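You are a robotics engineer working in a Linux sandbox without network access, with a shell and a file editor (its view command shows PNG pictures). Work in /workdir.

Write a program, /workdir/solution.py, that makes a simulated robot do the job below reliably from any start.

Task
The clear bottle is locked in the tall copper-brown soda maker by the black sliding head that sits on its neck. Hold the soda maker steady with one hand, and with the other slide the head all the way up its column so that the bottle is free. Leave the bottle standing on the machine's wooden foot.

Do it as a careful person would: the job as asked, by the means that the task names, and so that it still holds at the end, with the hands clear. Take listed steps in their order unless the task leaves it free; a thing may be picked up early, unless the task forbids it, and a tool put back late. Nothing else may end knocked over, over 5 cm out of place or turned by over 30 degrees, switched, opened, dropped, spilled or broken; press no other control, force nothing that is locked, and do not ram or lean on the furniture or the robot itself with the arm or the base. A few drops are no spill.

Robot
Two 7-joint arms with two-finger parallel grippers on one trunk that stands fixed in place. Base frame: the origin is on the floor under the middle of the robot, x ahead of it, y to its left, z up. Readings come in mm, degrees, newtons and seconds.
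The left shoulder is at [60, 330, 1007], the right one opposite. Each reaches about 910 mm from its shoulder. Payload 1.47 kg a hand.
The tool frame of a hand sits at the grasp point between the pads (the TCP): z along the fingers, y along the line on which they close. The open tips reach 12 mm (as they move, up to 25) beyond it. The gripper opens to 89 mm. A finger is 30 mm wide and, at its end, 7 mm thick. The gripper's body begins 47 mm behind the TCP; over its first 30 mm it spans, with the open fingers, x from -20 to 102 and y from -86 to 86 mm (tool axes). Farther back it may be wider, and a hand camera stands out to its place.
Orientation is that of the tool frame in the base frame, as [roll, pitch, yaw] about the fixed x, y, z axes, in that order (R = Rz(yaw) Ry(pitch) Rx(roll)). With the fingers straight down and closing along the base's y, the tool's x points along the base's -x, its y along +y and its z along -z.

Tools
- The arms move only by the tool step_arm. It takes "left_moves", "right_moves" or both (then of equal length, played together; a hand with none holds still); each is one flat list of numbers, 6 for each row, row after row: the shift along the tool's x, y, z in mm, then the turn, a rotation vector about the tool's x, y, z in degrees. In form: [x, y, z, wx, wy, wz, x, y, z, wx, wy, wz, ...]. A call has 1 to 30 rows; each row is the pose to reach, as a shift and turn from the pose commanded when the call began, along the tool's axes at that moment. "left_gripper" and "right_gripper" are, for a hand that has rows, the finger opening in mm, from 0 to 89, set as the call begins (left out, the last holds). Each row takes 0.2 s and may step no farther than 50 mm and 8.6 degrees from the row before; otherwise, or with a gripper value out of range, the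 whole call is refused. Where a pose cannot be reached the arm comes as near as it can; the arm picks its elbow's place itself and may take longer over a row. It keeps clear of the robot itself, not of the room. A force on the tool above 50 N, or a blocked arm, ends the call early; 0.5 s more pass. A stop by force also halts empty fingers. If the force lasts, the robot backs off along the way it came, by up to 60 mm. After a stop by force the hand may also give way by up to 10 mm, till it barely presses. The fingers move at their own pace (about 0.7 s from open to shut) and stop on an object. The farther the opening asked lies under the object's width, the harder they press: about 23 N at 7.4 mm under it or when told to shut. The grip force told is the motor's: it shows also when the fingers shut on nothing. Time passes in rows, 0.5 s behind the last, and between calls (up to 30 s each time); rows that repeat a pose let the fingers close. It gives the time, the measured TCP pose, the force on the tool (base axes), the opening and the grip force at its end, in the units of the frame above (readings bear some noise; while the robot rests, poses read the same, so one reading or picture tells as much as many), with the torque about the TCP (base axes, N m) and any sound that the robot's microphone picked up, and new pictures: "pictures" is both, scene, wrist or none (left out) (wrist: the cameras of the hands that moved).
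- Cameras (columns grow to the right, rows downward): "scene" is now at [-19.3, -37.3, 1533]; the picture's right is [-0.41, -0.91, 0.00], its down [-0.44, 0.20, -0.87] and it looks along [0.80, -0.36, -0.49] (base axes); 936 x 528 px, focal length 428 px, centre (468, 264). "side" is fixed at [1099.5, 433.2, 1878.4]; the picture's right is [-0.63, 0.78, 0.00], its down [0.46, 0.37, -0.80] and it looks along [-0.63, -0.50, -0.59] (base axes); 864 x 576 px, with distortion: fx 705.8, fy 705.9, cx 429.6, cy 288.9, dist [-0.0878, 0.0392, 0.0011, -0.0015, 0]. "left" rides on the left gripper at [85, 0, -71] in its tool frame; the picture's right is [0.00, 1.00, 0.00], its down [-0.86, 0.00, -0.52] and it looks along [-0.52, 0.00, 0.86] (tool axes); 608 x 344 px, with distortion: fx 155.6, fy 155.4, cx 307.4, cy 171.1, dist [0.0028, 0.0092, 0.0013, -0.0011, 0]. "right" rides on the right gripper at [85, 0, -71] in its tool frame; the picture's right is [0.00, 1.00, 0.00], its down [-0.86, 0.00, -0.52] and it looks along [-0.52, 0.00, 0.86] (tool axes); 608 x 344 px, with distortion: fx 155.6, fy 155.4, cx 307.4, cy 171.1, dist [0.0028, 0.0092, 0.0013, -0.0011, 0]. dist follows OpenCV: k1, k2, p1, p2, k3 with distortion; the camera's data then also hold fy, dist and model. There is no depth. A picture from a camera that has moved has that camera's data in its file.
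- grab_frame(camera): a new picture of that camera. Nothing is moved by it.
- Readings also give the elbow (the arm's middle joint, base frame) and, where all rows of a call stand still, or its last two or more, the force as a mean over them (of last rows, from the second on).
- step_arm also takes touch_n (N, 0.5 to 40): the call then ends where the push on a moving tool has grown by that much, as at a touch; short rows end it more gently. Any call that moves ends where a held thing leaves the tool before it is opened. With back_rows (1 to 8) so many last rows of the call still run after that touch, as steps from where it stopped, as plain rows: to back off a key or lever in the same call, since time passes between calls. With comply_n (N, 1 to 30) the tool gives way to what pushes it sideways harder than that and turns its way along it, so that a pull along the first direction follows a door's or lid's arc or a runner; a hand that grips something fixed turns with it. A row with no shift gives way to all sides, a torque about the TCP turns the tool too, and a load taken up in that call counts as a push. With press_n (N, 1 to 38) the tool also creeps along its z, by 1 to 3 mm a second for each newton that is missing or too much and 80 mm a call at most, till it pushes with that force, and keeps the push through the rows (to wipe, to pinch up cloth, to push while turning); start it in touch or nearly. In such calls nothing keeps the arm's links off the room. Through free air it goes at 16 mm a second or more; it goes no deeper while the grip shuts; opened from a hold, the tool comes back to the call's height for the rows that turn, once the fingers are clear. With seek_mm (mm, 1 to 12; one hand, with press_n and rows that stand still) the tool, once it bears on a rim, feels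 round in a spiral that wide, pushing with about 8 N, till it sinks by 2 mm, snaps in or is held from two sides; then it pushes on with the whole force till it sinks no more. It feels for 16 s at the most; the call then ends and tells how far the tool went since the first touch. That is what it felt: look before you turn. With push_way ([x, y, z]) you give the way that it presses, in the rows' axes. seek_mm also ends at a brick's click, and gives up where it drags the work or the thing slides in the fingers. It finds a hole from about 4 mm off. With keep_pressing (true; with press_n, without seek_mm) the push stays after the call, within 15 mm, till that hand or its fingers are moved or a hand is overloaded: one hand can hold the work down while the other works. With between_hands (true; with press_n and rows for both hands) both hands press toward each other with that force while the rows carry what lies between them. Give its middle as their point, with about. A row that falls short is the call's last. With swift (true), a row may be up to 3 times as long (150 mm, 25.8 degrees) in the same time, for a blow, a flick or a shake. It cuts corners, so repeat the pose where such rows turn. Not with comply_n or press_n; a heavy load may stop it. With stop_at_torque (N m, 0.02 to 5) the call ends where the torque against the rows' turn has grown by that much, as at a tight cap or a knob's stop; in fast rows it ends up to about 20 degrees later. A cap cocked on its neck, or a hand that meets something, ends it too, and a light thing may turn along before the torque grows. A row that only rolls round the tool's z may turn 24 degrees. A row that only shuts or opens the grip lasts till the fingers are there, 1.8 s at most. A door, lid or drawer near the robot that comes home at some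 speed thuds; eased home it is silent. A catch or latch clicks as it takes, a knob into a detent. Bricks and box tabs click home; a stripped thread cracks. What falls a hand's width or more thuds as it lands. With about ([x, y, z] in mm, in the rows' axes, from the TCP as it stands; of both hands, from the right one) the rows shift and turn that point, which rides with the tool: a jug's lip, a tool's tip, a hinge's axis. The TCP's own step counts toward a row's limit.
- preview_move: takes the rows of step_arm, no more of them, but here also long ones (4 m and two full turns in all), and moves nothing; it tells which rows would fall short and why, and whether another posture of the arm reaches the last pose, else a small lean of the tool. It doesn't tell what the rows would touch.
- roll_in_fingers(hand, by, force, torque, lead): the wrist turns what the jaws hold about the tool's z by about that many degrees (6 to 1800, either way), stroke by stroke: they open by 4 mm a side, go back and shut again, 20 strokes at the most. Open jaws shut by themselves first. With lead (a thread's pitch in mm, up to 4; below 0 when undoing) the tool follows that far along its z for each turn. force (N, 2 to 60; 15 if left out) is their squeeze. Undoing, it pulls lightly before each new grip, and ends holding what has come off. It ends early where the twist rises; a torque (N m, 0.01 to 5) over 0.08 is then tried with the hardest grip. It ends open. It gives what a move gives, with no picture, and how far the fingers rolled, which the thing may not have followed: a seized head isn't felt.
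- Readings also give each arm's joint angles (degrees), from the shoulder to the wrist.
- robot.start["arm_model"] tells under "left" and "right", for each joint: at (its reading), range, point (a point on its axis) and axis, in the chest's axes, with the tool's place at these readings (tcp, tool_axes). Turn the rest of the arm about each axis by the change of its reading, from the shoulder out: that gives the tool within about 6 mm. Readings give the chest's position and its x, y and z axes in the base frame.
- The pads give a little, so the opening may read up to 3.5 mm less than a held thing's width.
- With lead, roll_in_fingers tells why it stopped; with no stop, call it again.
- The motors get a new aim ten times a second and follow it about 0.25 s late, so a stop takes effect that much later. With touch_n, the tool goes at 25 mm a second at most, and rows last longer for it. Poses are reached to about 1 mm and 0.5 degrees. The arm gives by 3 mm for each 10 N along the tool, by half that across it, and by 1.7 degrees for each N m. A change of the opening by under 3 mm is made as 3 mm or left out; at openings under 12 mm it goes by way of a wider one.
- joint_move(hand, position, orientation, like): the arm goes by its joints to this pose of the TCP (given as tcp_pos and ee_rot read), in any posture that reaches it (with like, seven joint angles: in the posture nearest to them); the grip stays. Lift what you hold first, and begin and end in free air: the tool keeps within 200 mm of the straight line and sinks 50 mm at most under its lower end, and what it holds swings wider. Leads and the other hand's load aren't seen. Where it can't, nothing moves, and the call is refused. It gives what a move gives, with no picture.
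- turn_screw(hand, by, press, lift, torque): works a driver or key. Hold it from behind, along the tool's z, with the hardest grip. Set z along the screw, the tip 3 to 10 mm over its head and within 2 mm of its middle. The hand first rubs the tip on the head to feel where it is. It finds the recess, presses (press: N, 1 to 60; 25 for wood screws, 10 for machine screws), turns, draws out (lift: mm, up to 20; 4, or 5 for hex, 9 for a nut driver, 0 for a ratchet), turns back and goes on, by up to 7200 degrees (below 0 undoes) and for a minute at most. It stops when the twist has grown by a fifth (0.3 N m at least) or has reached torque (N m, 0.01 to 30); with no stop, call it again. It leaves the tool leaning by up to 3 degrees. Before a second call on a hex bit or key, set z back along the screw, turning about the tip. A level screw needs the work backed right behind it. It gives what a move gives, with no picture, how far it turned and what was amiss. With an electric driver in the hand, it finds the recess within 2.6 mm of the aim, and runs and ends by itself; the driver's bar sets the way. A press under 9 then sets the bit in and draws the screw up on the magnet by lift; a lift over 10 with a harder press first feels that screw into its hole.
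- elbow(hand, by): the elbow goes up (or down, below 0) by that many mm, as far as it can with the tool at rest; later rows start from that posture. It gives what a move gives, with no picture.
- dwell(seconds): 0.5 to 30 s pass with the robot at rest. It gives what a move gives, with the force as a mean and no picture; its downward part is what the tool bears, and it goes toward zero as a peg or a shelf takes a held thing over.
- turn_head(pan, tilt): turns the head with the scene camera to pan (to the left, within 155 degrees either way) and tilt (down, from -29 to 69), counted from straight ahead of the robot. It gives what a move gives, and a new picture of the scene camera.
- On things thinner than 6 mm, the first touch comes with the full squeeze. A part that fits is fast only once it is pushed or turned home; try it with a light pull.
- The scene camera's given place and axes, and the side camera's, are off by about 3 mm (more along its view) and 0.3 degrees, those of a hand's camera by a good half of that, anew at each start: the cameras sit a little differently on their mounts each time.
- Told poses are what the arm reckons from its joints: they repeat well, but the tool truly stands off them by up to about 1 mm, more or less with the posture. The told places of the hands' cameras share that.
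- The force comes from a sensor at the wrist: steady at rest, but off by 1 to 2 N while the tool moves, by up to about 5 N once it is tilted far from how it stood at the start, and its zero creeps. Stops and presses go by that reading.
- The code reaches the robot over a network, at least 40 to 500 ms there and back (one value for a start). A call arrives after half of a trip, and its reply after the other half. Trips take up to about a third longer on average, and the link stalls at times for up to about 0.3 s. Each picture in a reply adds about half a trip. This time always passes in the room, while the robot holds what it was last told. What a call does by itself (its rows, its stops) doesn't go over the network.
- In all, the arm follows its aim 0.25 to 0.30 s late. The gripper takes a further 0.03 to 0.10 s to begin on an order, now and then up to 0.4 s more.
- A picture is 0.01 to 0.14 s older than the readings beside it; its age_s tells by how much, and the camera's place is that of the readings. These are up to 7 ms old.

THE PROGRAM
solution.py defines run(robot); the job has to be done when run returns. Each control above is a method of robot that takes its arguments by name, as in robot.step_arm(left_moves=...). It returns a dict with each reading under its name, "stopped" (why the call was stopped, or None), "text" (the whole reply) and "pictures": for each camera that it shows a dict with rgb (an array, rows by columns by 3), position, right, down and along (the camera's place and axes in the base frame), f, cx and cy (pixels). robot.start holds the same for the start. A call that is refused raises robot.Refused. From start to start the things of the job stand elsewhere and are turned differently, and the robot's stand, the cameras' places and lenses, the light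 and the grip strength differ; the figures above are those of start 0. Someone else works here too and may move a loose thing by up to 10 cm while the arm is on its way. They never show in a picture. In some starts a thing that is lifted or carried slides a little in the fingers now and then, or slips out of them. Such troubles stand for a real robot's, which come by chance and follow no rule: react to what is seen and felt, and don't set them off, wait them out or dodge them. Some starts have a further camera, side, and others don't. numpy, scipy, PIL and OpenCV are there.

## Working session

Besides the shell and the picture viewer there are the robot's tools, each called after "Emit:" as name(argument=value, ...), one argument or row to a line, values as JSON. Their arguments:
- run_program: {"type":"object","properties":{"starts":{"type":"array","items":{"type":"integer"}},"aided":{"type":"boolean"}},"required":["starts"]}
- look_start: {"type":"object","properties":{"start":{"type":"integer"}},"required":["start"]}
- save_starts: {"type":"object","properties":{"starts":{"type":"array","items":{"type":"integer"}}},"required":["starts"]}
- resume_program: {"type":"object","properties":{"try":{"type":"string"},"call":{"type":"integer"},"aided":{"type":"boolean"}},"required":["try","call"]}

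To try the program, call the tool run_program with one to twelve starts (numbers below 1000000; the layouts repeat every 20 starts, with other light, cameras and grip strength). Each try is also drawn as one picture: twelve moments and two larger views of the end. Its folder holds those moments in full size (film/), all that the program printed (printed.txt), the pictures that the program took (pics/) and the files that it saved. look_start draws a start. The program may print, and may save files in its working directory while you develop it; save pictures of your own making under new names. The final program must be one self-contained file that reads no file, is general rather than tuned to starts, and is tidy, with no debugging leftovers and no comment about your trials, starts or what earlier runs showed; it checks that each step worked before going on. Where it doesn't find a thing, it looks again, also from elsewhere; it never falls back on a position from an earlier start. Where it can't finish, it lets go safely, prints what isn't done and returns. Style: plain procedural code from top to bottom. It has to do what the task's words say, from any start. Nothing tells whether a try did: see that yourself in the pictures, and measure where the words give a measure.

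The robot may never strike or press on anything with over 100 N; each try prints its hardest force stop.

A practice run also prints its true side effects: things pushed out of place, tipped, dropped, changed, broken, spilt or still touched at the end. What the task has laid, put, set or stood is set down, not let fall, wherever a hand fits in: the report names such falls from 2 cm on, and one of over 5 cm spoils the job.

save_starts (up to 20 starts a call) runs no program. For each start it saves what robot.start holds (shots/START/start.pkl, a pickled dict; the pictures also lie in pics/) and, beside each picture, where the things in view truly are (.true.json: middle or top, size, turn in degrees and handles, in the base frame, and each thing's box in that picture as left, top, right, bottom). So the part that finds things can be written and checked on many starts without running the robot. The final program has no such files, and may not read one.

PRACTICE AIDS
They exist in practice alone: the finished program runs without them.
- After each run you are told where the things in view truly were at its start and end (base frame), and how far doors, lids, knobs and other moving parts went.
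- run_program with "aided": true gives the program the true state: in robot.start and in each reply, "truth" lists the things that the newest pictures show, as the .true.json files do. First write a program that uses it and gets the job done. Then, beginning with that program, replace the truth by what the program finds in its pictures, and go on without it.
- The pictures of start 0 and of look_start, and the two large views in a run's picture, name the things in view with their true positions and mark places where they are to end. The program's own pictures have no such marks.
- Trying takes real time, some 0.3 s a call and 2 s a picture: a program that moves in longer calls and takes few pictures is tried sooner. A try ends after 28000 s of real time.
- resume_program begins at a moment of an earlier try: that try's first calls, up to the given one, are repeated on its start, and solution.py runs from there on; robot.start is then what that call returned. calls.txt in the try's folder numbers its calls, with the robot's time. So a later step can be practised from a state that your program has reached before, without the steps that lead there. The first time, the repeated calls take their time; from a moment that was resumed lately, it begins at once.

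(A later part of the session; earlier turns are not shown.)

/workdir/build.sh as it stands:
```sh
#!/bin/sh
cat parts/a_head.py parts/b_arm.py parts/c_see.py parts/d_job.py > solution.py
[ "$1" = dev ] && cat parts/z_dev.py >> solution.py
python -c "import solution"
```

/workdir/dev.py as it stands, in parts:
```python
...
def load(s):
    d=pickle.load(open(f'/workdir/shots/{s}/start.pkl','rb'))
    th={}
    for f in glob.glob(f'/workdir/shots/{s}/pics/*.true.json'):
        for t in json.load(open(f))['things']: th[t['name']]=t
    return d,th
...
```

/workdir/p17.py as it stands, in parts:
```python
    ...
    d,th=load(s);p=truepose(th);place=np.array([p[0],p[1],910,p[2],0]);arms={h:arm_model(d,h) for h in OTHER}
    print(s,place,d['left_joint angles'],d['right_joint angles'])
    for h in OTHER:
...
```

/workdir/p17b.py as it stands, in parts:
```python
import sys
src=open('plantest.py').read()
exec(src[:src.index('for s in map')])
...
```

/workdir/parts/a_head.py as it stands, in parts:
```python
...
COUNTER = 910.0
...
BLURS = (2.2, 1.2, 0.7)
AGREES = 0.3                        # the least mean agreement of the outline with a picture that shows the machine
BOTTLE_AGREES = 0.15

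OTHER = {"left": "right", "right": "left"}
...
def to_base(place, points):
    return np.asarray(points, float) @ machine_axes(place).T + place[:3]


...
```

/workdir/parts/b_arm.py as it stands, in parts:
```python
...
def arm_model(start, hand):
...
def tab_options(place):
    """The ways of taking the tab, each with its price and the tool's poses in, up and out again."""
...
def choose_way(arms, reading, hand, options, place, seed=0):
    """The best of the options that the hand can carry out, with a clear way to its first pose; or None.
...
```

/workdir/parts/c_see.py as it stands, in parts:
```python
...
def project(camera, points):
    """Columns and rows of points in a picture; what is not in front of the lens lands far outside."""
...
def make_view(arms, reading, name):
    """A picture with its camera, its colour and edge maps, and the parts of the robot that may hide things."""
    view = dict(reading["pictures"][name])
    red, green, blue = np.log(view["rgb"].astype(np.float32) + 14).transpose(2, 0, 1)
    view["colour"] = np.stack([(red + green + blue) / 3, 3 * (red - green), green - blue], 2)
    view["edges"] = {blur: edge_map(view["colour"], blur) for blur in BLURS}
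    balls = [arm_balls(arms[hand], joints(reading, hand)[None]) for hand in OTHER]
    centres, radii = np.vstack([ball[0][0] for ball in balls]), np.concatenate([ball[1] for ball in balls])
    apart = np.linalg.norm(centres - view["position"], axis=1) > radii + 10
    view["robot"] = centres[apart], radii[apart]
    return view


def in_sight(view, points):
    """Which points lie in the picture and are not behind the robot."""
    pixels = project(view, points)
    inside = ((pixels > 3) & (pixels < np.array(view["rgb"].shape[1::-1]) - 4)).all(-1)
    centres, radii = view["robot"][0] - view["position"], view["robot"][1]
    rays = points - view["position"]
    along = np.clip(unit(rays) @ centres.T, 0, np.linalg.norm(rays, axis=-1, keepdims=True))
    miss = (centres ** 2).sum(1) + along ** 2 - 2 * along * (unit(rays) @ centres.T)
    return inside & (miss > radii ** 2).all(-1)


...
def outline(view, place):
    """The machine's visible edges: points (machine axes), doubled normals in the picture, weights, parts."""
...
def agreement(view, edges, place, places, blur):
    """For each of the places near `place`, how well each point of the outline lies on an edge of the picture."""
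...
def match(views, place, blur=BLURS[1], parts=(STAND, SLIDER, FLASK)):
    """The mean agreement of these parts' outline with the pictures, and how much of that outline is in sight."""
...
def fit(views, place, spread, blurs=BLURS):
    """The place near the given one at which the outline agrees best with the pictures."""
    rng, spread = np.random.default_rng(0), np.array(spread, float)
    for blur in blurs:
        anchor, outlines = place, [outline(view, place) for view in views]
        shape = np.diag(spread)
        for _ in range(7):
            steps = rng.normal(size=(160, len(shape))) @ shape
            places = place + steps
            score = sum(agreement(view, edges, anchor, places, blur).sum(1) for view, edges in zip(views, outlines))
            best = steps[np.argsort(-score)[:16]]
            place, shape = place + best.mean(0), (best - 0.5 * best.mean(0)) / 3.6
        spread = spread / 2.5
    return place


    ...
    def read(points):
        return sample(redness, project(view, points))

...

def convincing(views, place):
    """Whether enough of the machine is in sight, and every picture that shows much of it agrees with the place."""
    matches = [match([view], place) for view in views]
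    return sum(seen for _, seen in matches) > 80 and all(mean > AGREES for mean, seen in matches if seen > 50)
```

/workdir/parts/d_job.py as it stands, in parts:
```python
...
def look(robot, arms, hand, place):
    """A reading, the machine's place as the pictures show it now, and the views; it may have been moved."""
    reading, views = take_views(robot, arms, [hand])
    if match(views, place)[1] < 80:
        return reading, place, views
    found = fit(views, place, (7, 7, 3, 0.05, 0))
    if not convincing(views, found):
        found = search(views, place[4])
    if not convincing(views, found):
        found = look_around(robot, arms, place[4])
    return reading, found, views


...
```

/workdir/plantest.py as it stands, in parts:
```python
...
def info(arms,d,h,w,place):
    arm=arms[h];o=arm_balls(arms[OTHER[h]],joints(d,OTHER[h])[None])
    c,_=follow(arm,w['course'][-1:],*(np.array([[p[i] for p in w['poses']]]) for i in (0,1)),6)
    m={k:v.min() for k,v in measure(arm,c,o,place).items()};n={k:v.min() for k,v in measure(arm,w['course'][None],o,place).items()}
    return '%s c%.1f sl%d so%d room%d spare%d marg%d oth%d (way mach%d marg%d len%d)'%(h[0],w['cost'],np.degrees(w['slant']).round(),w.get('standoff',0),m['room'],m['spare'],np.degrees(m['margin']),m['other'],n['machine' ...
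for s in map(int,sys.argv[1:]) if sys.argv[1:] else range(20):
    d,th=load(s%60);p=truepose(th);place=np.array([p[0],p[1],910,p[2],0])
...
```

```bash
cd /workdir && cat > ov3.py <<'E'
import sys,pickle
exec(open('parts/a_head.py').read()+open('parts/b_arm.py').read()+open('parts/c_see.py').read())
def truth_of(start,LOG,i):
    T={t['name']:t for t in start['truth']}
    for n,k,r in LOG[:i+1]: T.update({t['name']:t for t in r.get('truth',[])})
    m=T['soda maker'];a=np.radians(m['yaw']-90)
    return np.array([m['centre'][0],m['centre'][1],910,a%(2*np.pi),152-T['soda maker head']['now']])
def draw(view,place,k=1.5):
    im=cv2.resize(view['rgb'],None,fx=k,fy=k,interpolation=cv2.INTER_CUBIC)
    e=outline(view,place);a=agreement(view,e,place,place[None],BLURS[1])[0]
    for p,s in zip(project(view,to_base(place,e[0])),a):
        cv2.circle(im,tuple(np.round(((p+.5)*k-.5)*16).astype(int)),20,(0,255,0) if s>.3 else (255,0,255),-1,cv2.LINE_AA,4)
    return im
if __name__=='__main__':
    ims=[]
    for spec in sys.argv[1:]:
        run,i,c=spec.split(':');i=int(i)
        start,LOG=pickle.load(open(f'runs/{run}/log.pkl','rb'));arms={h:arm_model(start,h) for h in OTHER}
        v=make_view(arms,LOG[i][2],c);P=truth_of(start,LOG,i);print(spec,match([v],P))
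        im=draw(v,P,912/v['rgb'].shape[1]);ims.append(cv2.copyMakeBorder(im,0,520-im.shape[0],0,0,0))
    if len(ims)%2: ims.append(ims[0]*0)
    cv2.imwrite('pics/ov.png',np.vstack([np.hstack(ims[i:i+2]) for i in range(0,len(ims),2)])[...,::-1])
E
python ov3.py 009_start14:3:left 009_start14:3:right 009_start17:3:left 009_start17:3:right
```

```text
009_start14:3:left (np.float64(0.18623461911007053), np.float64(162.51674315294792))
009_start14:3:right (np.float64(0.06295821477413871), np.float64(166.07975222074953))
009_start17:3:left (np.float64(0.5429860777030507), np.float64(133.3970519917201))
009_start17:3:right (np.float64(0.2470252583792272), np.float64(159.965146111945))
```

View /workdir/pics/ov.png

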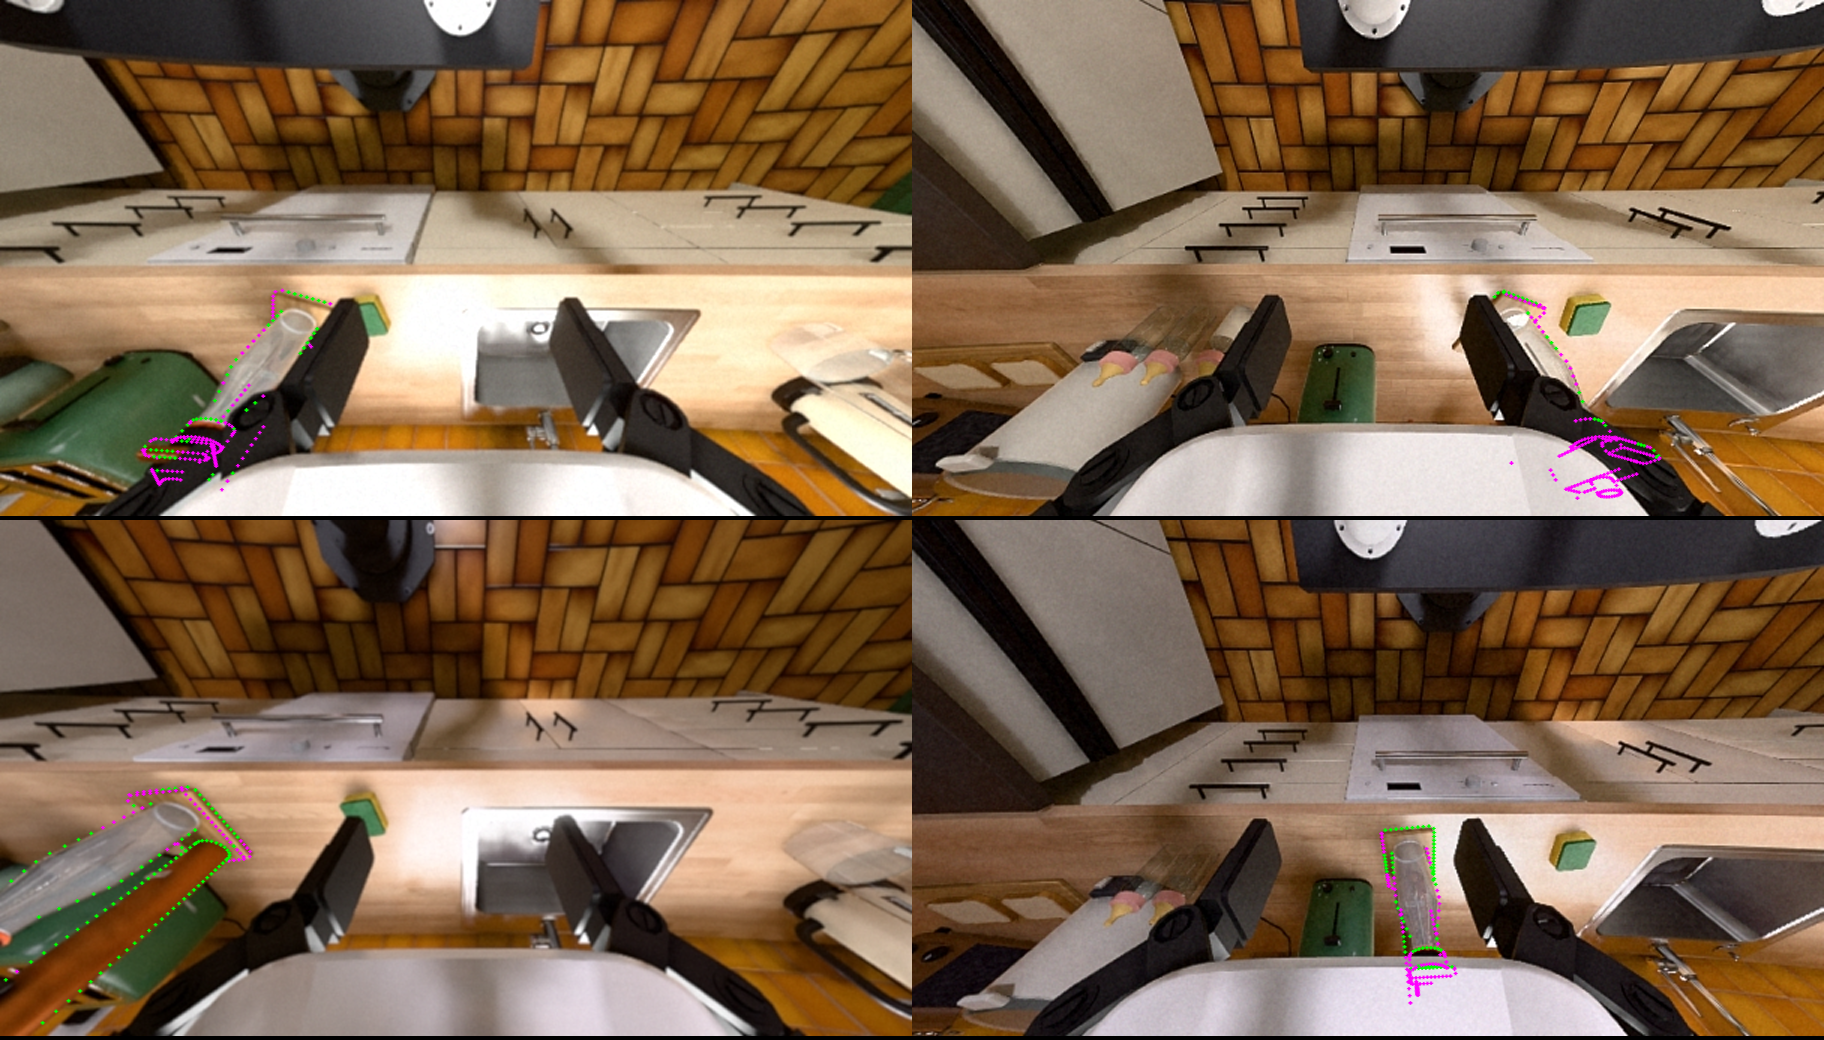

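```bash
cd /workdir && python - <<'E'
s=open('parts/c_see.py').read()
s=s.replace('''    view["robot"] = centres[apart], radii[apart]
''','''    view["robot"] = centres[apart], radii[apart]
    rows, columns = view["rgb"].shape[:2]
    view["limit"] = (columns - 4, view["cy"] + FINGERS_BEGIN * view["f"] if name in OTHER else rows - 4)
''')
s=s.replace('''(pixels < np.array(view["rgb"].shape[1::-1]) - 4)''','''(pixels < view["limit"])''')
s=s.replace('''            best = steps[np.argsort(-score)[:16]]''','''            best = steps[np.argsort(0.12 * (places[:, 2] - COUNTER) ** 2 - score)[:16]]''')
a=s.index('def convincing')
s=s[:a]+'''def convincing(views, place):
    """Whether enough of the machine is in sight and agrees with the pictures."""
    mean, seen = match(views, place)
    return seen > ENOUGH and mean > AGREES
'''
open('parts/c_see.py','w').write(s)
s=open('parts/a_head.py').read()
s=s.replace('AGREES = 0.3                        # the least mean agreement of the outline with a picture that shows the machine\n','''FINGERS_BEGIN = 0.15                # a hand's own fingers fill its picture from this far below the middle, per focal length
ENOUGH = 80                         # points of the outline that have to be in sight
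AGREES = 0.36                       # the least mean agreement of the outline with pictures that show the machine
''')
open('parts/a_head.py','w').write(s)
s=open('parts/d_job.py').read()
s=s.replace('[1] < 80:','[1] < ENOUGH:')
open('parts/d_job.py','w').write(s)
E
./build.sh dev
```

```text
(no output)
```

Emit:
run_program(
  starts=[14,17],
  aided=true,
)

```text
start 14: the program ran to its end; ended at 104 s after 39 calls; force stops 0; side effects: none; picture: runs/010_start14/film.png
truly, at the start (base frame, mm): soda maker middle [674.0, -44.0, 1144.0], turned -113.0 degrees; soda maker head middle [643.0, -31.0, 1158.0], slid to 152.0 (shut 0.0, open 155.0); soda bottle middle [632.0, -26.0, 1028.0], turned -23.0 degrees; gas button middle [651.0, -34.0, 1189.0], slid to -0.0 (shut 0.0, open 6.0)
truly, at the end (base frame, mm): soda maker middle [669.0, -48.0, 1144.0], turned -112.0 degrees; soda maker head middle [638.0, -35.0, 1310.0], slid to 0.3 (shut 0.0, open 155.0); soda bottle middle [628.0, -31.0, 1028.0], turned -22.0 degrees; gas button middle [646.0, -39.0, 1340.0], slid to -0.0 (shut 0.0, open 6.0); toaster lever middle [831.0, -410.0, 1036.0], slid to -0.0 (shut 0.0, open 76.0); toaster browning dial middle [722.0, -440.0, 948.0], turned to 100.0 degrees (shut 0.0, open 250.0); toaster middle [862.0, -410.0, 1005.0], turned -90.0 degrees; sponge middle [620.0, 130.0, 926.0]; dishwasher program dial middle [523.0, -60.0, 777.0], turned to 0.0 degrees (shut 0.0, open 240.0); dishwasher stop cock middle [1074.0, -210.0, 1090.0], turned to 0.0 degrees (shut 0.0, open 90.0); dishwasher power button middle [532.0, 0.0, 771.0], slid to -0.0 (shut 0.0, open 2.0)
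truly, parts that move: soda maker head slides from 0 (shut) to 155 (open) mm: 152 at the start, -0 to 152 on the way, 0.3 at the end; gas button slides from 0 (shut) to 6 (open) mm: -0 at the start, -0 to -0 on the way, -0 at the end; toaster lever slides from 0 (shut) to 76 (open) mm: -0 at the start, -0 to -0 on the way, -0 at the end; toaster browning dial turns from 0 (shut) to 250 (open) degrees: 100 at the start, 100 to 100 on the way, 100 at the end; toaster cancel button slides from 0 (shut) to 2 (open) mm: -0 at the start, -0 to -0 on the way, -0 at the end; dishwasher stop cock turns from 0 (shut) to 90 (open) degrees: 0 at the start, 0 to 0 on the way, 0 at the end; dishwasher program dial turns from 0 (shut) to 240 (open) degrees: 0 at the start, 0 to 0 on the way, 0 at the end; dishwasher power button slides from 0 (shut) to 2 (open) mm: -0 at the start, -0 to -0 on the way, -0 at the end
3] F[5, 1, 14] M[0.4, 0.6, -0.3] w68 [674, -45, 1144] 0 150.7  
  t69 l[581.0, -7.6, 1176.4] F[2, 3, -21] M[0.0, -0.2, -1.0] w10 r[729.7, -68.9, 1113.6] F[4, -1, 16] M[0.2, 1.0, 0.5] w68 [674, -45, 1144] 0 144.3  
  t70 l[580.5, -7.3, 1183.5] F[3, 2, -21] M[-0.0, -0.2, -1.1] w10 r[729.0, -68.4, 1112.7] F[4, 0, 21] M[0.3, 1.0, 0.2] w69 [673, -45, 1144] 0 137.3  
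  t73 l[579.9, -7.1, 1228.6] F[2, 1, -22] M[-0.1, -0.1, -0.4] w10 r[729.0, -67.8, 1111.1] F[6, 2, 20] M[0.6, 0.6, -0.6] w69 [673, -45, 1144] 0 91.9  
  t76 l[579.4, -7.7, 1273.4] F[2, 1, -20] M[-0.1, -0.0, -0.3] w10 r[728.7, -67.4, 1109.5] F[6, 3, 21] M[0.5, 0.8, -0.3] w69 [673, -45, 1144] 0 47.5  
  t78 l[578.9, -7.5, 1313.1] F[2, 1, -21] M[-0.1, -0.1, -0.6] w10 r[728.3, -66.7, 1107.5] F[5, 3, 19] M[0.5, 0.8, -0.3] w69 [672, -45, 1144] 0 7.7  
  t80 l[578.9, -7.6, 1315.5] F[2, 2, -21] M[-0.1, -0.1, -0.8] w10 r[728.4, -66.7, 1106.6] F[6, 1, 22] M[0.2, 1.1, 0.3] w69 [672, -45, 1144] 0 5.2  
  t82 l[578.8, -7.4, 1318.4] F[2, 0, -21] M[-0.1, -0.1, -0.2] w10 r[728.3, -66.3, 1105.4] F[6, 4, 19] M[0.6, 0.6, -0.8] w69 [672, -45, 1144] 0 2.3  
  t83 l[579.0, -7.6, 1320.9] F[0, 1, -22] M[-0.2, -0.1, -0.2] w10 r[728.5, -66.1, 1104.6] F[8, 3, 21] M[0.4, 0.8, -0.2] w70 [672, -45, 1144] 0 -0.0  
  t84 l[579.2, -8.1, 1321.5] F[1, 1, -24] M[-0.2, 0.0, -0.3] w10 r[728.0, -66.2, 1103.8] F[8, 2, 23] M[0.3, 0.9, -0.0] w70 [671, -46, 1144] 0 -0.0  
  t86 l[579.3, -8.3, 1322.1] F[4, 0, -27] M[-0.0, 0.0, -0.9] w10 r[727.7, -66.6, 1103.1] F[4, 1, 24] M[0.5, 0.9, -0.4] w70 [671, -46, 1145] 0 -0.0  
  t88 l[579.3, -8.2, 1322.5] F[3, 0, -28] M[-0.3, 0.0, -0.5] w10 r[727.2, -66.5, 1101.7] F[7, 2, 26] M[0.4, 1.0, -0.1] w71 [671, -46, 1145] 1 -0.0  
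  t90 l[579.3, -8.1, 1322.3] F[3, -1, -15] M[-0.0, -0.0, -0.5] w10 r[726.7, -66.8, 1100.4] F[1, 3, 5] M[0.3, 0.3, -0.5] w69 [671, -46, 1145] 1 -0.0  
slide (152.0, True)
  t92 l[579.3, -7.8, 1321.0] F[3, 3, -2] M[-0.2, -0.3, -0.4] w44 [669, -45, 1144] 0 0.2  
  t95 l[479.2, 36.2, 1324.6] F[4, 2, -3] M[-0.2, -0.4, -0.5] w44 [669, -46, 1144] 0 0.3  
rise 158.0 [-7.  -0.8 -3.5 -0.6  6.3] 0.44/274 0.47/242 bottle ['0.41/23', '0.30/18']
  t100 r[726.1, -67.8, 1098.6] F[0, 0, 0] M[0.1, 0.1, -0.0] w89 [669, -48, 1144] 0 0.3  
  t103 r[675.8, -185.3, 1123.2] F[0, 0, 0] M[0.1, 0.1, -0.1] w89 [669, -48, 1144] 0 0.3  
rise 150.9 [-2.  -0.2 -0.2  0.5 -0.8] 0.48/288 0.41/244 0.54/60 bottle ['0.39/23', '0.32/18', '0.10/13']
Done: the head is all the way up and the bottle stands free on the foot.

start 17: the program ran to its end; ended at 128 s after 44 calls; force stops 0; side effects: none; picture: runs/010_start17/film.png
truly, at the start (base frame, mm): soda maker middle [711.0, -240.0, 1144.0], turned -83.0 degrees; soda maker head middle [678.0, -244.0, 1158.0], slid to 152.0 (shut 0.0, open 155.0); soda bottle middle [667.0, -246.0, 1028.0], turned 7.0 degrees; gas button middle [687.0, -243.0, 1189.0], slid to -0.0 (shut 0.0, open 6.0); sponge middle [670.0, 130.0, 926.0]
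truly, at the end (base frame, mm): soda maker middle [705.0, -235.0, 1144.0], turned -89.0 degrees; soda maker head middle [671.0, -236.0, 1310.0], slid to 0.2 (shut 0.0, open 155.0); soda bottle middle [660.0, -236.0, 1028.0], turned 1.0 degrees; toaster lever middle [881.0, -410.0, 1036.0], slid to -0.0 (shut 0.0, open 76.0); gas button middle [680.0, -236.0, 1341.0], slid to -0.0 (shut 0.0, open 6.0); toaster browning dial middle [772.0, -440.0, 948.0], turned to 100.0 degrees (shut 0.0, open 250.0); toaster middle [912.0, -410.0, 1005.0], turned -90.0 degrees; baby bottle middle [680.0, -630.0, 992.0], turned -90.0 degrees; bottle warmer middle [844.0, -690.0, 957.0], turned -90.0 degrees; empty baby bottle middle [680.0, -720.0, 992.0], turned -90.0 degrees; dishwasher stop cock middle [1124.0, -210.0, 1090.0], turned to 0.0 degrees (shut 0.0, open 90.0); toaster cord middle [1133.0, -362.0, 940.0]; toaster plug middle [1188.0, -350.0, 1060.0], turned -90.0 degrees
truly, parts that move: soda maker head slides from 0 (shut) to 155 (open) mm: 152 at the start, -0 to 152 on the way, 0.2 at the end; gas button slides from 0 (shut) to 6 (open) mm: -0 at the start, -0 to -0 on the way, -0 at the end; toaster lever slides from 0 (shut) to 76 (open) mm: -0 at the start, -0 to -0 on the way, -0 at the end; toaster browning dial turns from 0 (shut) to 250 (open) degrees: 100 at the start, 100 to 100 on the way, 100 at the end; dishwasher stop cock turns from 0 (shut) to 90 (open) degrees: 0 at the start, 0 to 0 on the way, 0 at the end; dishwasher start button slides from 0 (shut) to 2 (open) mm: -0 at the start, -0 to -0 on the way, -0 at the end; bottle warmer switch turns from -10 (shut) to 10 (open) degrees: -10 at the start, -10 to -10 on the way, -10 at the end; dishwasher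 program dial turns from 0 (shut) to 240 (open) degrees: 0 at the start, 0 to 0 on the way, 0 at the end
  t96 l[604.9, -229.7, 1228.2] F[-7, 2, -12] M[-0.1, 0.2, 0.3] w10 r[764.2, -237.3, 1115.5] F[10, -1, 19] M[0.2, 0.6, 0.0] w67 [705, -235, 1144] 0 92.9  
  t99 l[605.2, -229.3, 1273.3] F[-7, 0, -12] M[-0.1, 0.2, 0.4] w10 r[764.3, -237.2, 1115.2] F[9, -1, 19] M[0.3, 0.6, -0.2] w67 [706, -234, 1144] 0 47.8  
  t102 l[605.8, -229.4, 1313.7] F[-8, 3, -12] M[-0.1, 0.2, 0.2] w10 r[764.5, -237.3, 1114.9] F[11, -1, 20] M[-0.1, 1.0, 0.6] w67 [706, -235, 1144] 0 7.5  
  t103 l[605.7, -229.7, 1315.8] F[-7, 3, -12] M[0.2, 0.2, -0.3] w10 r[764.5, -237.1, 1114.6] F[10, 0, 20] M[-0.0, 0.9, 0.6] w67 [706, -235, 1144] 0 5.4  
  t104 l[605.2, -229.6, 1318.4] F[-6, 0, -11] M[0.1, 0.1, 0.1] w10 r[764.2, -236.8, 1114.1] F[10, 1, 17] M[0.4, 0.4, -0.5] w67 [705, -235, 1144] 0 2.8  
  t106 l[604.8, -229.7, 1320.9] F[-8, 1, -12] M[0.0, 0.1, 0.1] w10 r[764.0, -236.7, 1113.6] F[14, -1, 20] M[0.3, 0.7, 0.0] w68 [705, -235, 1144] 0 -0.0  
  t107 l[605.5, -229.6, 1321.6] F[-8, 1, -14] M[-0.3, 0.2, 0.3] w10 r[763.9, -236.6, 1113.3] F[14, -1, 19] M[0.2, 0.7, 0.1] w68 [705, -235, 1144] 0 -0.0  
  t109 l[606.6, -229.9, 1322.2] F[-9, 3, -16] M[-0.2, 0.3, 0.0] w10 r[764.3, -236.6, 1112.9] F[17, -1, 22] M[-0.2, 0.9, 0.8] w68 [706, -235, 1145] 0 -0.0  
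  t110 l[607.2, -230.2, 1323.4] F[-7, 2, -17] M[-0.0, 0.3, -0.2] w10 r[764.3, -236.6, 1112.7] F[15, 0, 23] M[-0.0, 0.9, 0.6] w68 [705, -235, 1145] 1 -0.0  
  t112 l[607.7, -230.4, 1324.3] F[-6, 0, -17] M[-0.4, 0.3, 0.4] w10 r[763.4, -236.6, 1112.2] F[14, 1, 23] M[0.3, 0.6, -0.0] w69 [705, -235, 1146] 1 -0.0  
  t113 l[608.7, -230.7, 1325.3] F[-8, 2, -19] M[-0.2, 0.6, 0.1] w10 r[762.9, -236.6, 1111.8] F[17, 0, 26] M[-0.2, 0.9, 0.9] w69 [705, -235, 1146] 1 -0.0  
  t115 l[610.3, -228.7, 1326.2] F[3, -2, -14] M[-0.0, 0.6, -0.0] w10 r[763.7, -236.4, 1110.8] F[-3, 0, 6] M[0.3, 0.4, -0.2] w68 [706, -234, 1147] 2 -0.0  
slide (152.0, True)
  t117 l[607.4, -228.8, 1328.1] F[-2, 0, 1] M[0.0, 0.0, 0.0] w45 [703, -235, 1144] 0 0.1  
  t120 l[503.5, -186.3, 1333.7] F[0, 0, 0] M[0.0, 0.0, -0.0] w44 [704, -235, 1144] 0 0.1  
rise 150.5 [-2.2 -0.6  1.3  0.5 -1.4] 0.36/75 0.53/270 bottle ['0.14/3', '0.32/18']
  t124 r[764.0, -237.1, 1108.4] F[0, 0, 0] M[-0.0, 0.0, -0.0] w89 [705, -235, 1144] 0 0.2  
  t127 r[737.2, -361.7, 1133.2] F[0, 0, 0] M[-0.0, 0.0, 0.0] w89 [705, -235, 1144] 0 0.2  
rise 150.3 [ 3.2 -2.7  1.7 -0.1 -1.5] 0.32/76 0.49/268 0.63/54 bottle ['0.17/3', '0.26/17', '0.15/9']
Done: the head is all the way up and the bottle stands free on the foot.
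```

```bash
cd /workdir && cut -c1-230 runs/010_start14/printed.txt | head -32; echo; cut -c1-230 runs/010_start17/printed.txt | head -40
```

```text
SEARCH [-7.6 -2.4 -4.8  0.6  0. ] 0.56/287
look right [-6.3 -1.9 -4.   0.5  0. ] 0.56/286 0.00/0
  t22 r[569.1, -276.7, 1221.0] F[0, 0, 0] M[0.0, 0.1, -0.0] w89 [674, -44, 1144] 0 152.0  
look right [-2.3 -0.8 -0.9  0.6  0. ] 0.54/286 0.60/293
  t27 r[681.6, -200.1, 1143.7] F[0, 0, -1] M[0.1, 0.1, -0.1] w89 [674, -44, 1144] 0 152.0  
look right [-3.6 -1.3 -3.2  0.3  0. ] 0.55/287 0.51/189
travel right cost 2.8 slant 90 None 140.0 arrived True dev 3
  t31 r[708.9, -127.2, 1128.3] F[0, 0, 0] M[0.1, 0.1, -0.1] w89 [674, -44, 1144] 0 152.0  
look right [-4.2 -1.3 -3.   0.3  0. ] 0.55/285 0.43/140
close [-2.1 -3.9 -4.  -0.2  0. ]
  t36 r[730.4, -70.8, 1115.5] F[0, 0, 0] M[0.1, 0.1, -0.1] w89 [674, -44, 1144] 0 152.0  
  t38 r[729.2, -69.6, 1115.8] F[-1, 1, 0] M[0.0, 0.1, 0.3] w68 [675, -43, 1144] 0 152.0  
  t46 l[437.7, 283.0, 1247.4] F[3, 3, -2] M[0.1, -0.2, -0.2] w28 [676, -44, 1144] 0 152.0  
  t48 l[486.2, 278.5, 1237.8] F[4, 4, -3] M[0.3, -0.6, -0.3] w28 [676, -44, 1144] 0 152.0  
look left [-6.7 -1.8 -4.1  0.   0. ] 0.54/286 0.00/0
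  t54 l[485.9, 40.8, 1164.0] F[4, 1, -3] M[-0.2, -0.4, -0.4] w28 [676, -44, 1144] 0 152.0  
look left [0.9 0.4 0.9 0.6 0. ] 0.52/280 0.46/271
travel left cost 1.3 slant 0 -1 None arrived True dev 13
  t57 l[551.5, 6.4, 1169.1] F[4, 2, -3] M[-0.2, -0.4, -0.5] w28 [676, -45, 1144] 0 152.0  
look left [0.8 0.5 0.9 0.7 0. ] 0.45/247 0.49/221
close [0.8 0.4 1.  0.5 0. ]
  t62 l[582.6, -6.8, 1169.4] F[4, 2, -3] M[-0.2, -0.4, -0.5] w28 [675, -45, 1144] 0 152.0  
  t64 l[582.5, -6.8, 1168.3] F[4, 1, -3] M[-0.1, -0.3, -0.3] w10 [675, -45, 1144] 0 151.9  
  t66 r[730.1, -69.7, 1114.8] F[5, -1, 16] M[0.4, 1.1, 0.3] w68 [675, -45, 1144] 0 151.9  
  t67 l[581.5, -6.9, 1169.9] F[3, 2, -15] M[-0.1, -0.1, -0.3] w10 r[729.8, -69.2, 1114.3] F[5, 1, 14] M[0.4, 0.6, -0.3] w68 [674, -45, 1144] 0 150.7  
  t69 l[581.0, -7.6, 1176.4] F[2, 3, -21] M[0.0, -0.2, -1.0] w10 r[729.7, -68.9, 1113.6] F[4, -1, 16] M[0.2, 1.0, 0.5] w68 [674, -45, 1144] 0 144.3  
  t70 l[580.5, -7.3, 1183.5] F[3, 2, -21] M[-0.0, -0.2, -1.1] w10 r[729.0, -68.4, 1112.7] F[4, 0, 21] M[0.3, 1.0, 0.2] w69 [673, -45, 1144] 0 137.3  
  t73 l[579.9, -7.1, 1228.6] F[2, 1, -22] M[-0.1, -0.1, -0.4] w10 r[729.0, -67.8, 1111.1] F[6, 2, 20] M[0.6, 0.6, -0.6] w69 [673, -45, 1144] 0 91.9  
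  t76 l[579.4, -7.7, 1273.4] F[2, 1, -20] M[-0.1, -0.0, -0.3] w10 r[728.7, -67.4, 1109.5] F[6, 3, 21] M[0.5, 0.8, -0.3] w69 [673, -45, 1144] 0 47.5  
  t78 l[578.9, -7.5, 1313.1] F[2, 1, -21] M[-0.1, -0.1, -0.6] w10 r[728.3, -66.7, 1107.5] F[5, 3, 19] M[0.5, 0.8, -0.3] w69 [672, -45, 1144] 0 7.7  
  t80 l[578.9, -7.6, 1315.5] F[2, 2, -21] M[-0.1, -0.1, -0.8] w10 r[728.4, -66.7, 1106.6] F[6, 1, 22] M[0.2, 1.1, 0.3] w69 [672, -45, 1144] 0 5.2  
  t82 l[578.8, -7.4, 1318.4] F[2, 0, -21] M[-0.1, -0.1, -0.2] w10 r[728.3, -66.3, 1105.4] F[6, 4, 19] M[0.6, 0.6, -0.8] w69 [672, -45, 1144] 0 2.3  

SEARCH [ 0.2  0.4  1.6 -0.6  0. ] 0.53/290
look right [-2.7  2.5 -0.3 -0.3  0. ] 0.52/287 0.00/0
  t32 r[223.8, -216.1, 1308.6] F[0, 0, 0] M[0.0, 0.0, -0.0] w89 [711, -240, 1144] 0 152.0  
  t35 r[384.6, -302.4, 1276.4] F[0, 0, 0] M[0.0, 0.0, -0.1] w89 [711, -240, 1144] 0 152.0  
look right [-3.6  2.8 -0.7 -0.2  0. ] 0.52/287 0.09/9
  t41 r[752.9, -328.5, 1139.0] F[1, 0, 0] M[-0.0, 0.1, 0.1] w89 [711, -240, 1144] 0 152.0  
look right [ 1.8  0.5 -0.9  0.4  0. ] 0.48/285 0.49/170
travel right cost 9.6 slant 70 None 91.0 arrived True dev 7
  t44 r[754.5, -296.0, 1130.8] F[0, 0, 0] M[-0.0, 0.0, -0.0] w89 [711, -240, 1144] 0 152.0  
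look right [ 1.9  0.6 -1.1  0.5  0. ] 0.47/285 0.49/112
close [ 2.5 -0.2 -1.6  0.9  0. ]
  t49 r[767.0, -240.1, 1118.1] F[2, -4, 1] M[0.0, 0.1, 0.3] w89 [711, -240, 1144] 0 152.0  
  t51 r[767.4, -238.9, 1117.8] F[1, -2, 1] M[-0.0, 0.2, -0.4] w67 [709, -239, 1144] 0 152.0  
  t61 l[415.2, 495.3, 1146.8] F[0, 0, 0] M[0.0, 0.0, -0.0] w28 [709, -238, 1144] 0 152.0  
  t66 l[-19.3, 649.6, 1288.2] F[0, 0, 1] M[0.0, 0.1, 0.0] w28 [708, -237, 1144] 0 152.0  
  t69 l[-54.3, 428.0, 1446.9] F[0, 0, 0] M[0.0, 0.0, 0.0] w28 [708, -236, 1144] 0 152.0  
look left [-3.5  2.2 -0.5 -0.8  0. ] 0.50/288 0.00/0
  t75 l[392.3, 96.3, 1463.4] F[0, 0, 0] M[0.0, 0.0, -0.0] w28 [708, -235, 1144] 0 152.0  
  t79 l[499.7, -211.9, 1165.4] F[0, 0, 0] M[0.0, 0.0, -0.0] w28 [708, -234, 1144] 0 152.0  
look left [-2.7 -0.1  0.6  0.6  0. ] 0.46/244 0.51/285
travel left cost 21.2 slant -24 1 None arrived True dev 18
  t82 l[574.0, -215.7, 1169.1] F[0, 0, 0] M[0.0, 0.0, -0.0] w28 [708, -233, 1144] 0 152.0  
look left [-2.3  0.8  0.9  0.3  0. ] 0.40/189 0.55/242
close [-2.4  0.5  1.   0.3  0. ]
  t86 l[607.1, -227.5, 1169.8] F[0, 0, 0] M[0.0, 0.0, 0.0] w28 [708, -233, 1144] 0 152.0  
  t87 l[607.2, -227.5, 1169.2] F[-2, 2, 0] M[0.0, 0.0, -0.2] w10 [708, -233, 1144] 0 151.5  
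  t89 r[765.5, -237.5, 1117.0] F[10, 0, 18] M[0.4, 0.9, -0.2] w67 [707, -233, 1144] 0 151.5  
  t91 l[605.8, -228.7, 1169.5] F[-8, 3, -7] M[-0.1, 0.2, 0.3] w10 r[765.0, -237.7, 1116.7] F[10, -1, 18] M[0.1, 0.5, 0.1] w67 [706, -234, 1144] 0 151.5  
  t92 l[605.4, -229.1, 1175.7] F[-6, 1, -11] M[0.0, 0.1, 0.3] w10 r[764.9, -237.7, 1116.4] F[8, 0, 17] M[0.4, 0.4, -0.5] w67 [706, -234, 1144] 0 145.3  
  t94 l[605.1, -229.6, 1182.9] F[-7, 2, -12] M[0.2, 0.2, 0.0] w10 r[764.5, -237.5, 1116.4] F[12, -1, 19] M[0.3, 0.4, -0.2] w67 [706, -234, 1144] 0 138.1  
  t96 l[604.9, -229.7, 1228.2] F[-7, 2, -12] M[-0.1, 0.2, 0.3] w10 r[764.2, -237.3, 1115.5] F[10, -1, 19] M[0.2, 0.6, 0.0] w67 [705, -235, 1144] 0 92.9  
  t99 l[605.2, -229.3, 1273.3] F[-7, 0, -12] M[-0.1, 0.2, 0.4] w10 r[764.3, -237.2, 1115.2] F[9, -1, 19] M[0.3, 0.6, -0.2] w67 [706, -234, 1144] 0 47.8  
  t102 l[605.8, -229.4, 1313.7] F[-8, 3, -12] M[-0.1, 0.2, 0.2] w10 r[764.5, -237.3, 1114.9] F[11, -1, 20] M[-0.1, 1.0, 0.6] w67 [706, -235, 1144] 0 7.5  
  t103 l[605.7, -229.7, 1315.8] F[-7, 3, -12] M[0.2, 0.2, -0.3] w10 r[764.5, -237.1, 1114.6] F[10, 0, 20] M[-0.0, 0.9, 0.6] w67 [706, -235, 1144] 0 5.4  
  t104 l[605.2, -229.6, 1318.4] F[-6, 0, -11] M[0.1, 0.1, 0.1] w10 r[764.2, -236.8, 1114.1] F[10, 1, 17] M[0.4, 0.4, -0.5] w67 [705, -235, 1144] 0 2.8  
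  t106 l[604.8, -229.7, 1320.9] F[-8, 1, -12] M[0.0, 0.1, 0.1] w10 r[764.0, -236.7, 1113.6] F[14, -1, 20] M[0.3, 0.7, 0.0] w68 [705, -235, 1144] 0 -0.0  
  t107 l[605.5, -229.6, 1321.6] F[-8, 1, -14] M[-0.3, 0.2, 0.3] w10 r[763.9, -236.6, 1113.3] F[14, -1, 19] M[0.2, 0.7, 0.1] w68 [705, -235, 1144] 0 -0.0  
  t109 l[606.6, -229.9, 1322.2] F[-9, 3, -16] M[-0.2, 0.3, 0.0] w10 r[764.3, -236.6, 1112.9] F[17, -1, 22] M[-0.2, 0.9, 0.8] w68 [706, -235, 1145] 0 -0.0  
  t110 l[607.2, -230.2, 1323.4] F[-7, 2, -17] M[-0.0, 0.3, -0.2] w10 r[764.3, -236.6, 1112.7] F[15, 0, 23] M[-0.0, 0.9, 0.6] w68 [705, -235, 1145] 1 -0.0  
  t112 l[607.7, -230.4, 1324.3] F[-6, 0, -17] M[-0.4, 0.3, 0.4] w10 r[763.4, -236.6, 1112.2] F[14, 1, 23] M[0.3, 0.6, -0.0] w69 [705, -235, 1146] 1 -0.0  
```

View /workdir/runs/010_start17/film.png

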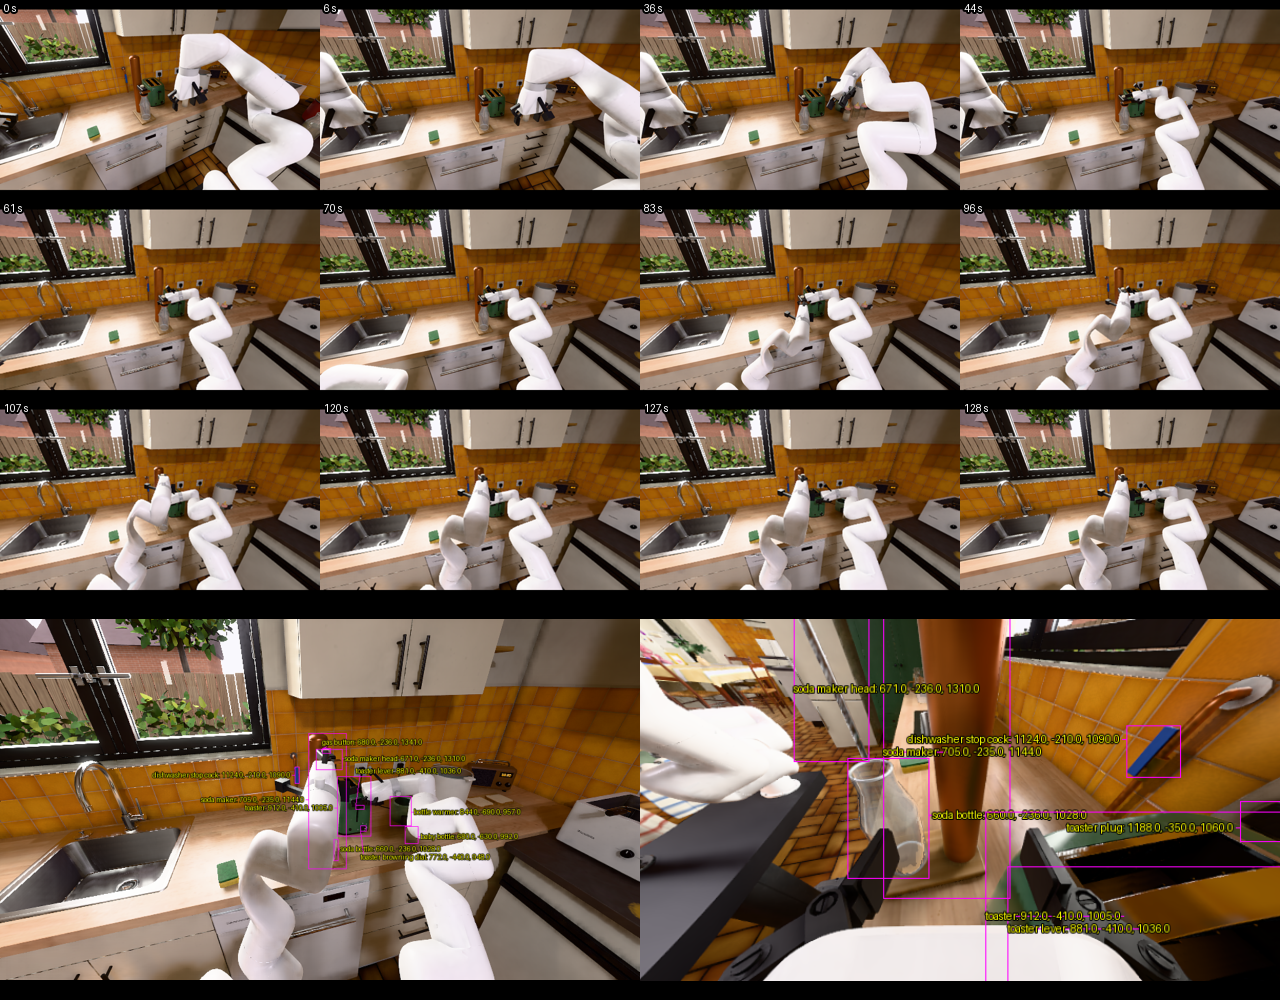

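```bash
cd /workdir && cat > p17c.py <<'E'
import sys,pickle,time
src=open('plantest.py').read()
exec(src[:src.index('for s in map')])
from ov3 import truth_of
start,LOG=pickle.load(open('runs/010_start17/log.pkl','rb'));arms={h:arm_model(start,h) for h in OTHER}
i=[i for i,(n,k,r) in enumerate(LOG) if k.get('right_gripper')==0][0]
r=LOG[i][2];place=truth_of(start,LOG,i);print(place,r['right_joint angles'],r['left_joint angles'])
for seed in range(8):
    t=time.time();L=choose_way(arms,r,'left',tab_options(place),place,seed)
    print(seed,L and (info(arms,r,'left',L,place),L['roll'],np.degrees(L['last']).round()),'%.1f'%(time.time()-t))
E
python p17c.py
```

```text
[ 709.        -239.         910.           3.2637657    0.       ] [8.4, 51.6, -44.9, 56.7, 109.9, 103.6, -100.2] [-77.2, -25.8, 51.3, 84.2, 21.5, 111.2, 159.1]
0 ('l c7.8 sl-36 so0 room21 spare37 marg33 oth4 (way mach87 marg15 len900)', -1, array([-68., -12., 109.,  90., -96.,  12.,  18.])) 3.0
1 ('l c7.7 sl-36 so0 room28 spare37 marg33 oth4 (way mach78 marg15 len964)', -1, array([-68., -12., 109.,  90., -96.,  12.,  18.])) 2.8
2 ('l c7.7 sl-36 so0 room27 spare37 marg33 oth4 (way mach82 marg15 len780)', -1, array([-68., -12., 109.,  90., -96.,  13.,  18.])) 2.7
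3 ('l c7.7 sl-36 so0 room27 spare37 marg33 oth4 (way mach79 marg15 len825)', -1, array([-68., -12., 109.,  90., -96.,  12.,  18.])) 2.7
4 ('l c7.6 sl-36 so0 room27 spare37 marg33 oth4 (way mach88 marg15 len931)', -1, array([-68., -12., 109.,  90., -96.,  13.,  18.])) 2.8
5 ('l c7.6 sl-36 so0 room25 spare37 marg33 oth4 (way mach85 marg15 len699)', -1, array([-68., -12., 109.,  90., -96.,  13.,  18.])) 2.8
6 ('l c7.6 sl-36 so0 room24 spare37 marg33 oth4 (way mach84 marg15 len1046)', -1, array([-68., -12., 109.,  90., -96.,  13.,  18.])) 2.8
7 ('l c7.7 sl-36 so0 room25 spare37 marg33 oth4 (way mach84 marg15 len669)', -1, array([-68., -12., 109.,  90., -96.,  13.,  18.])) 2.8
```

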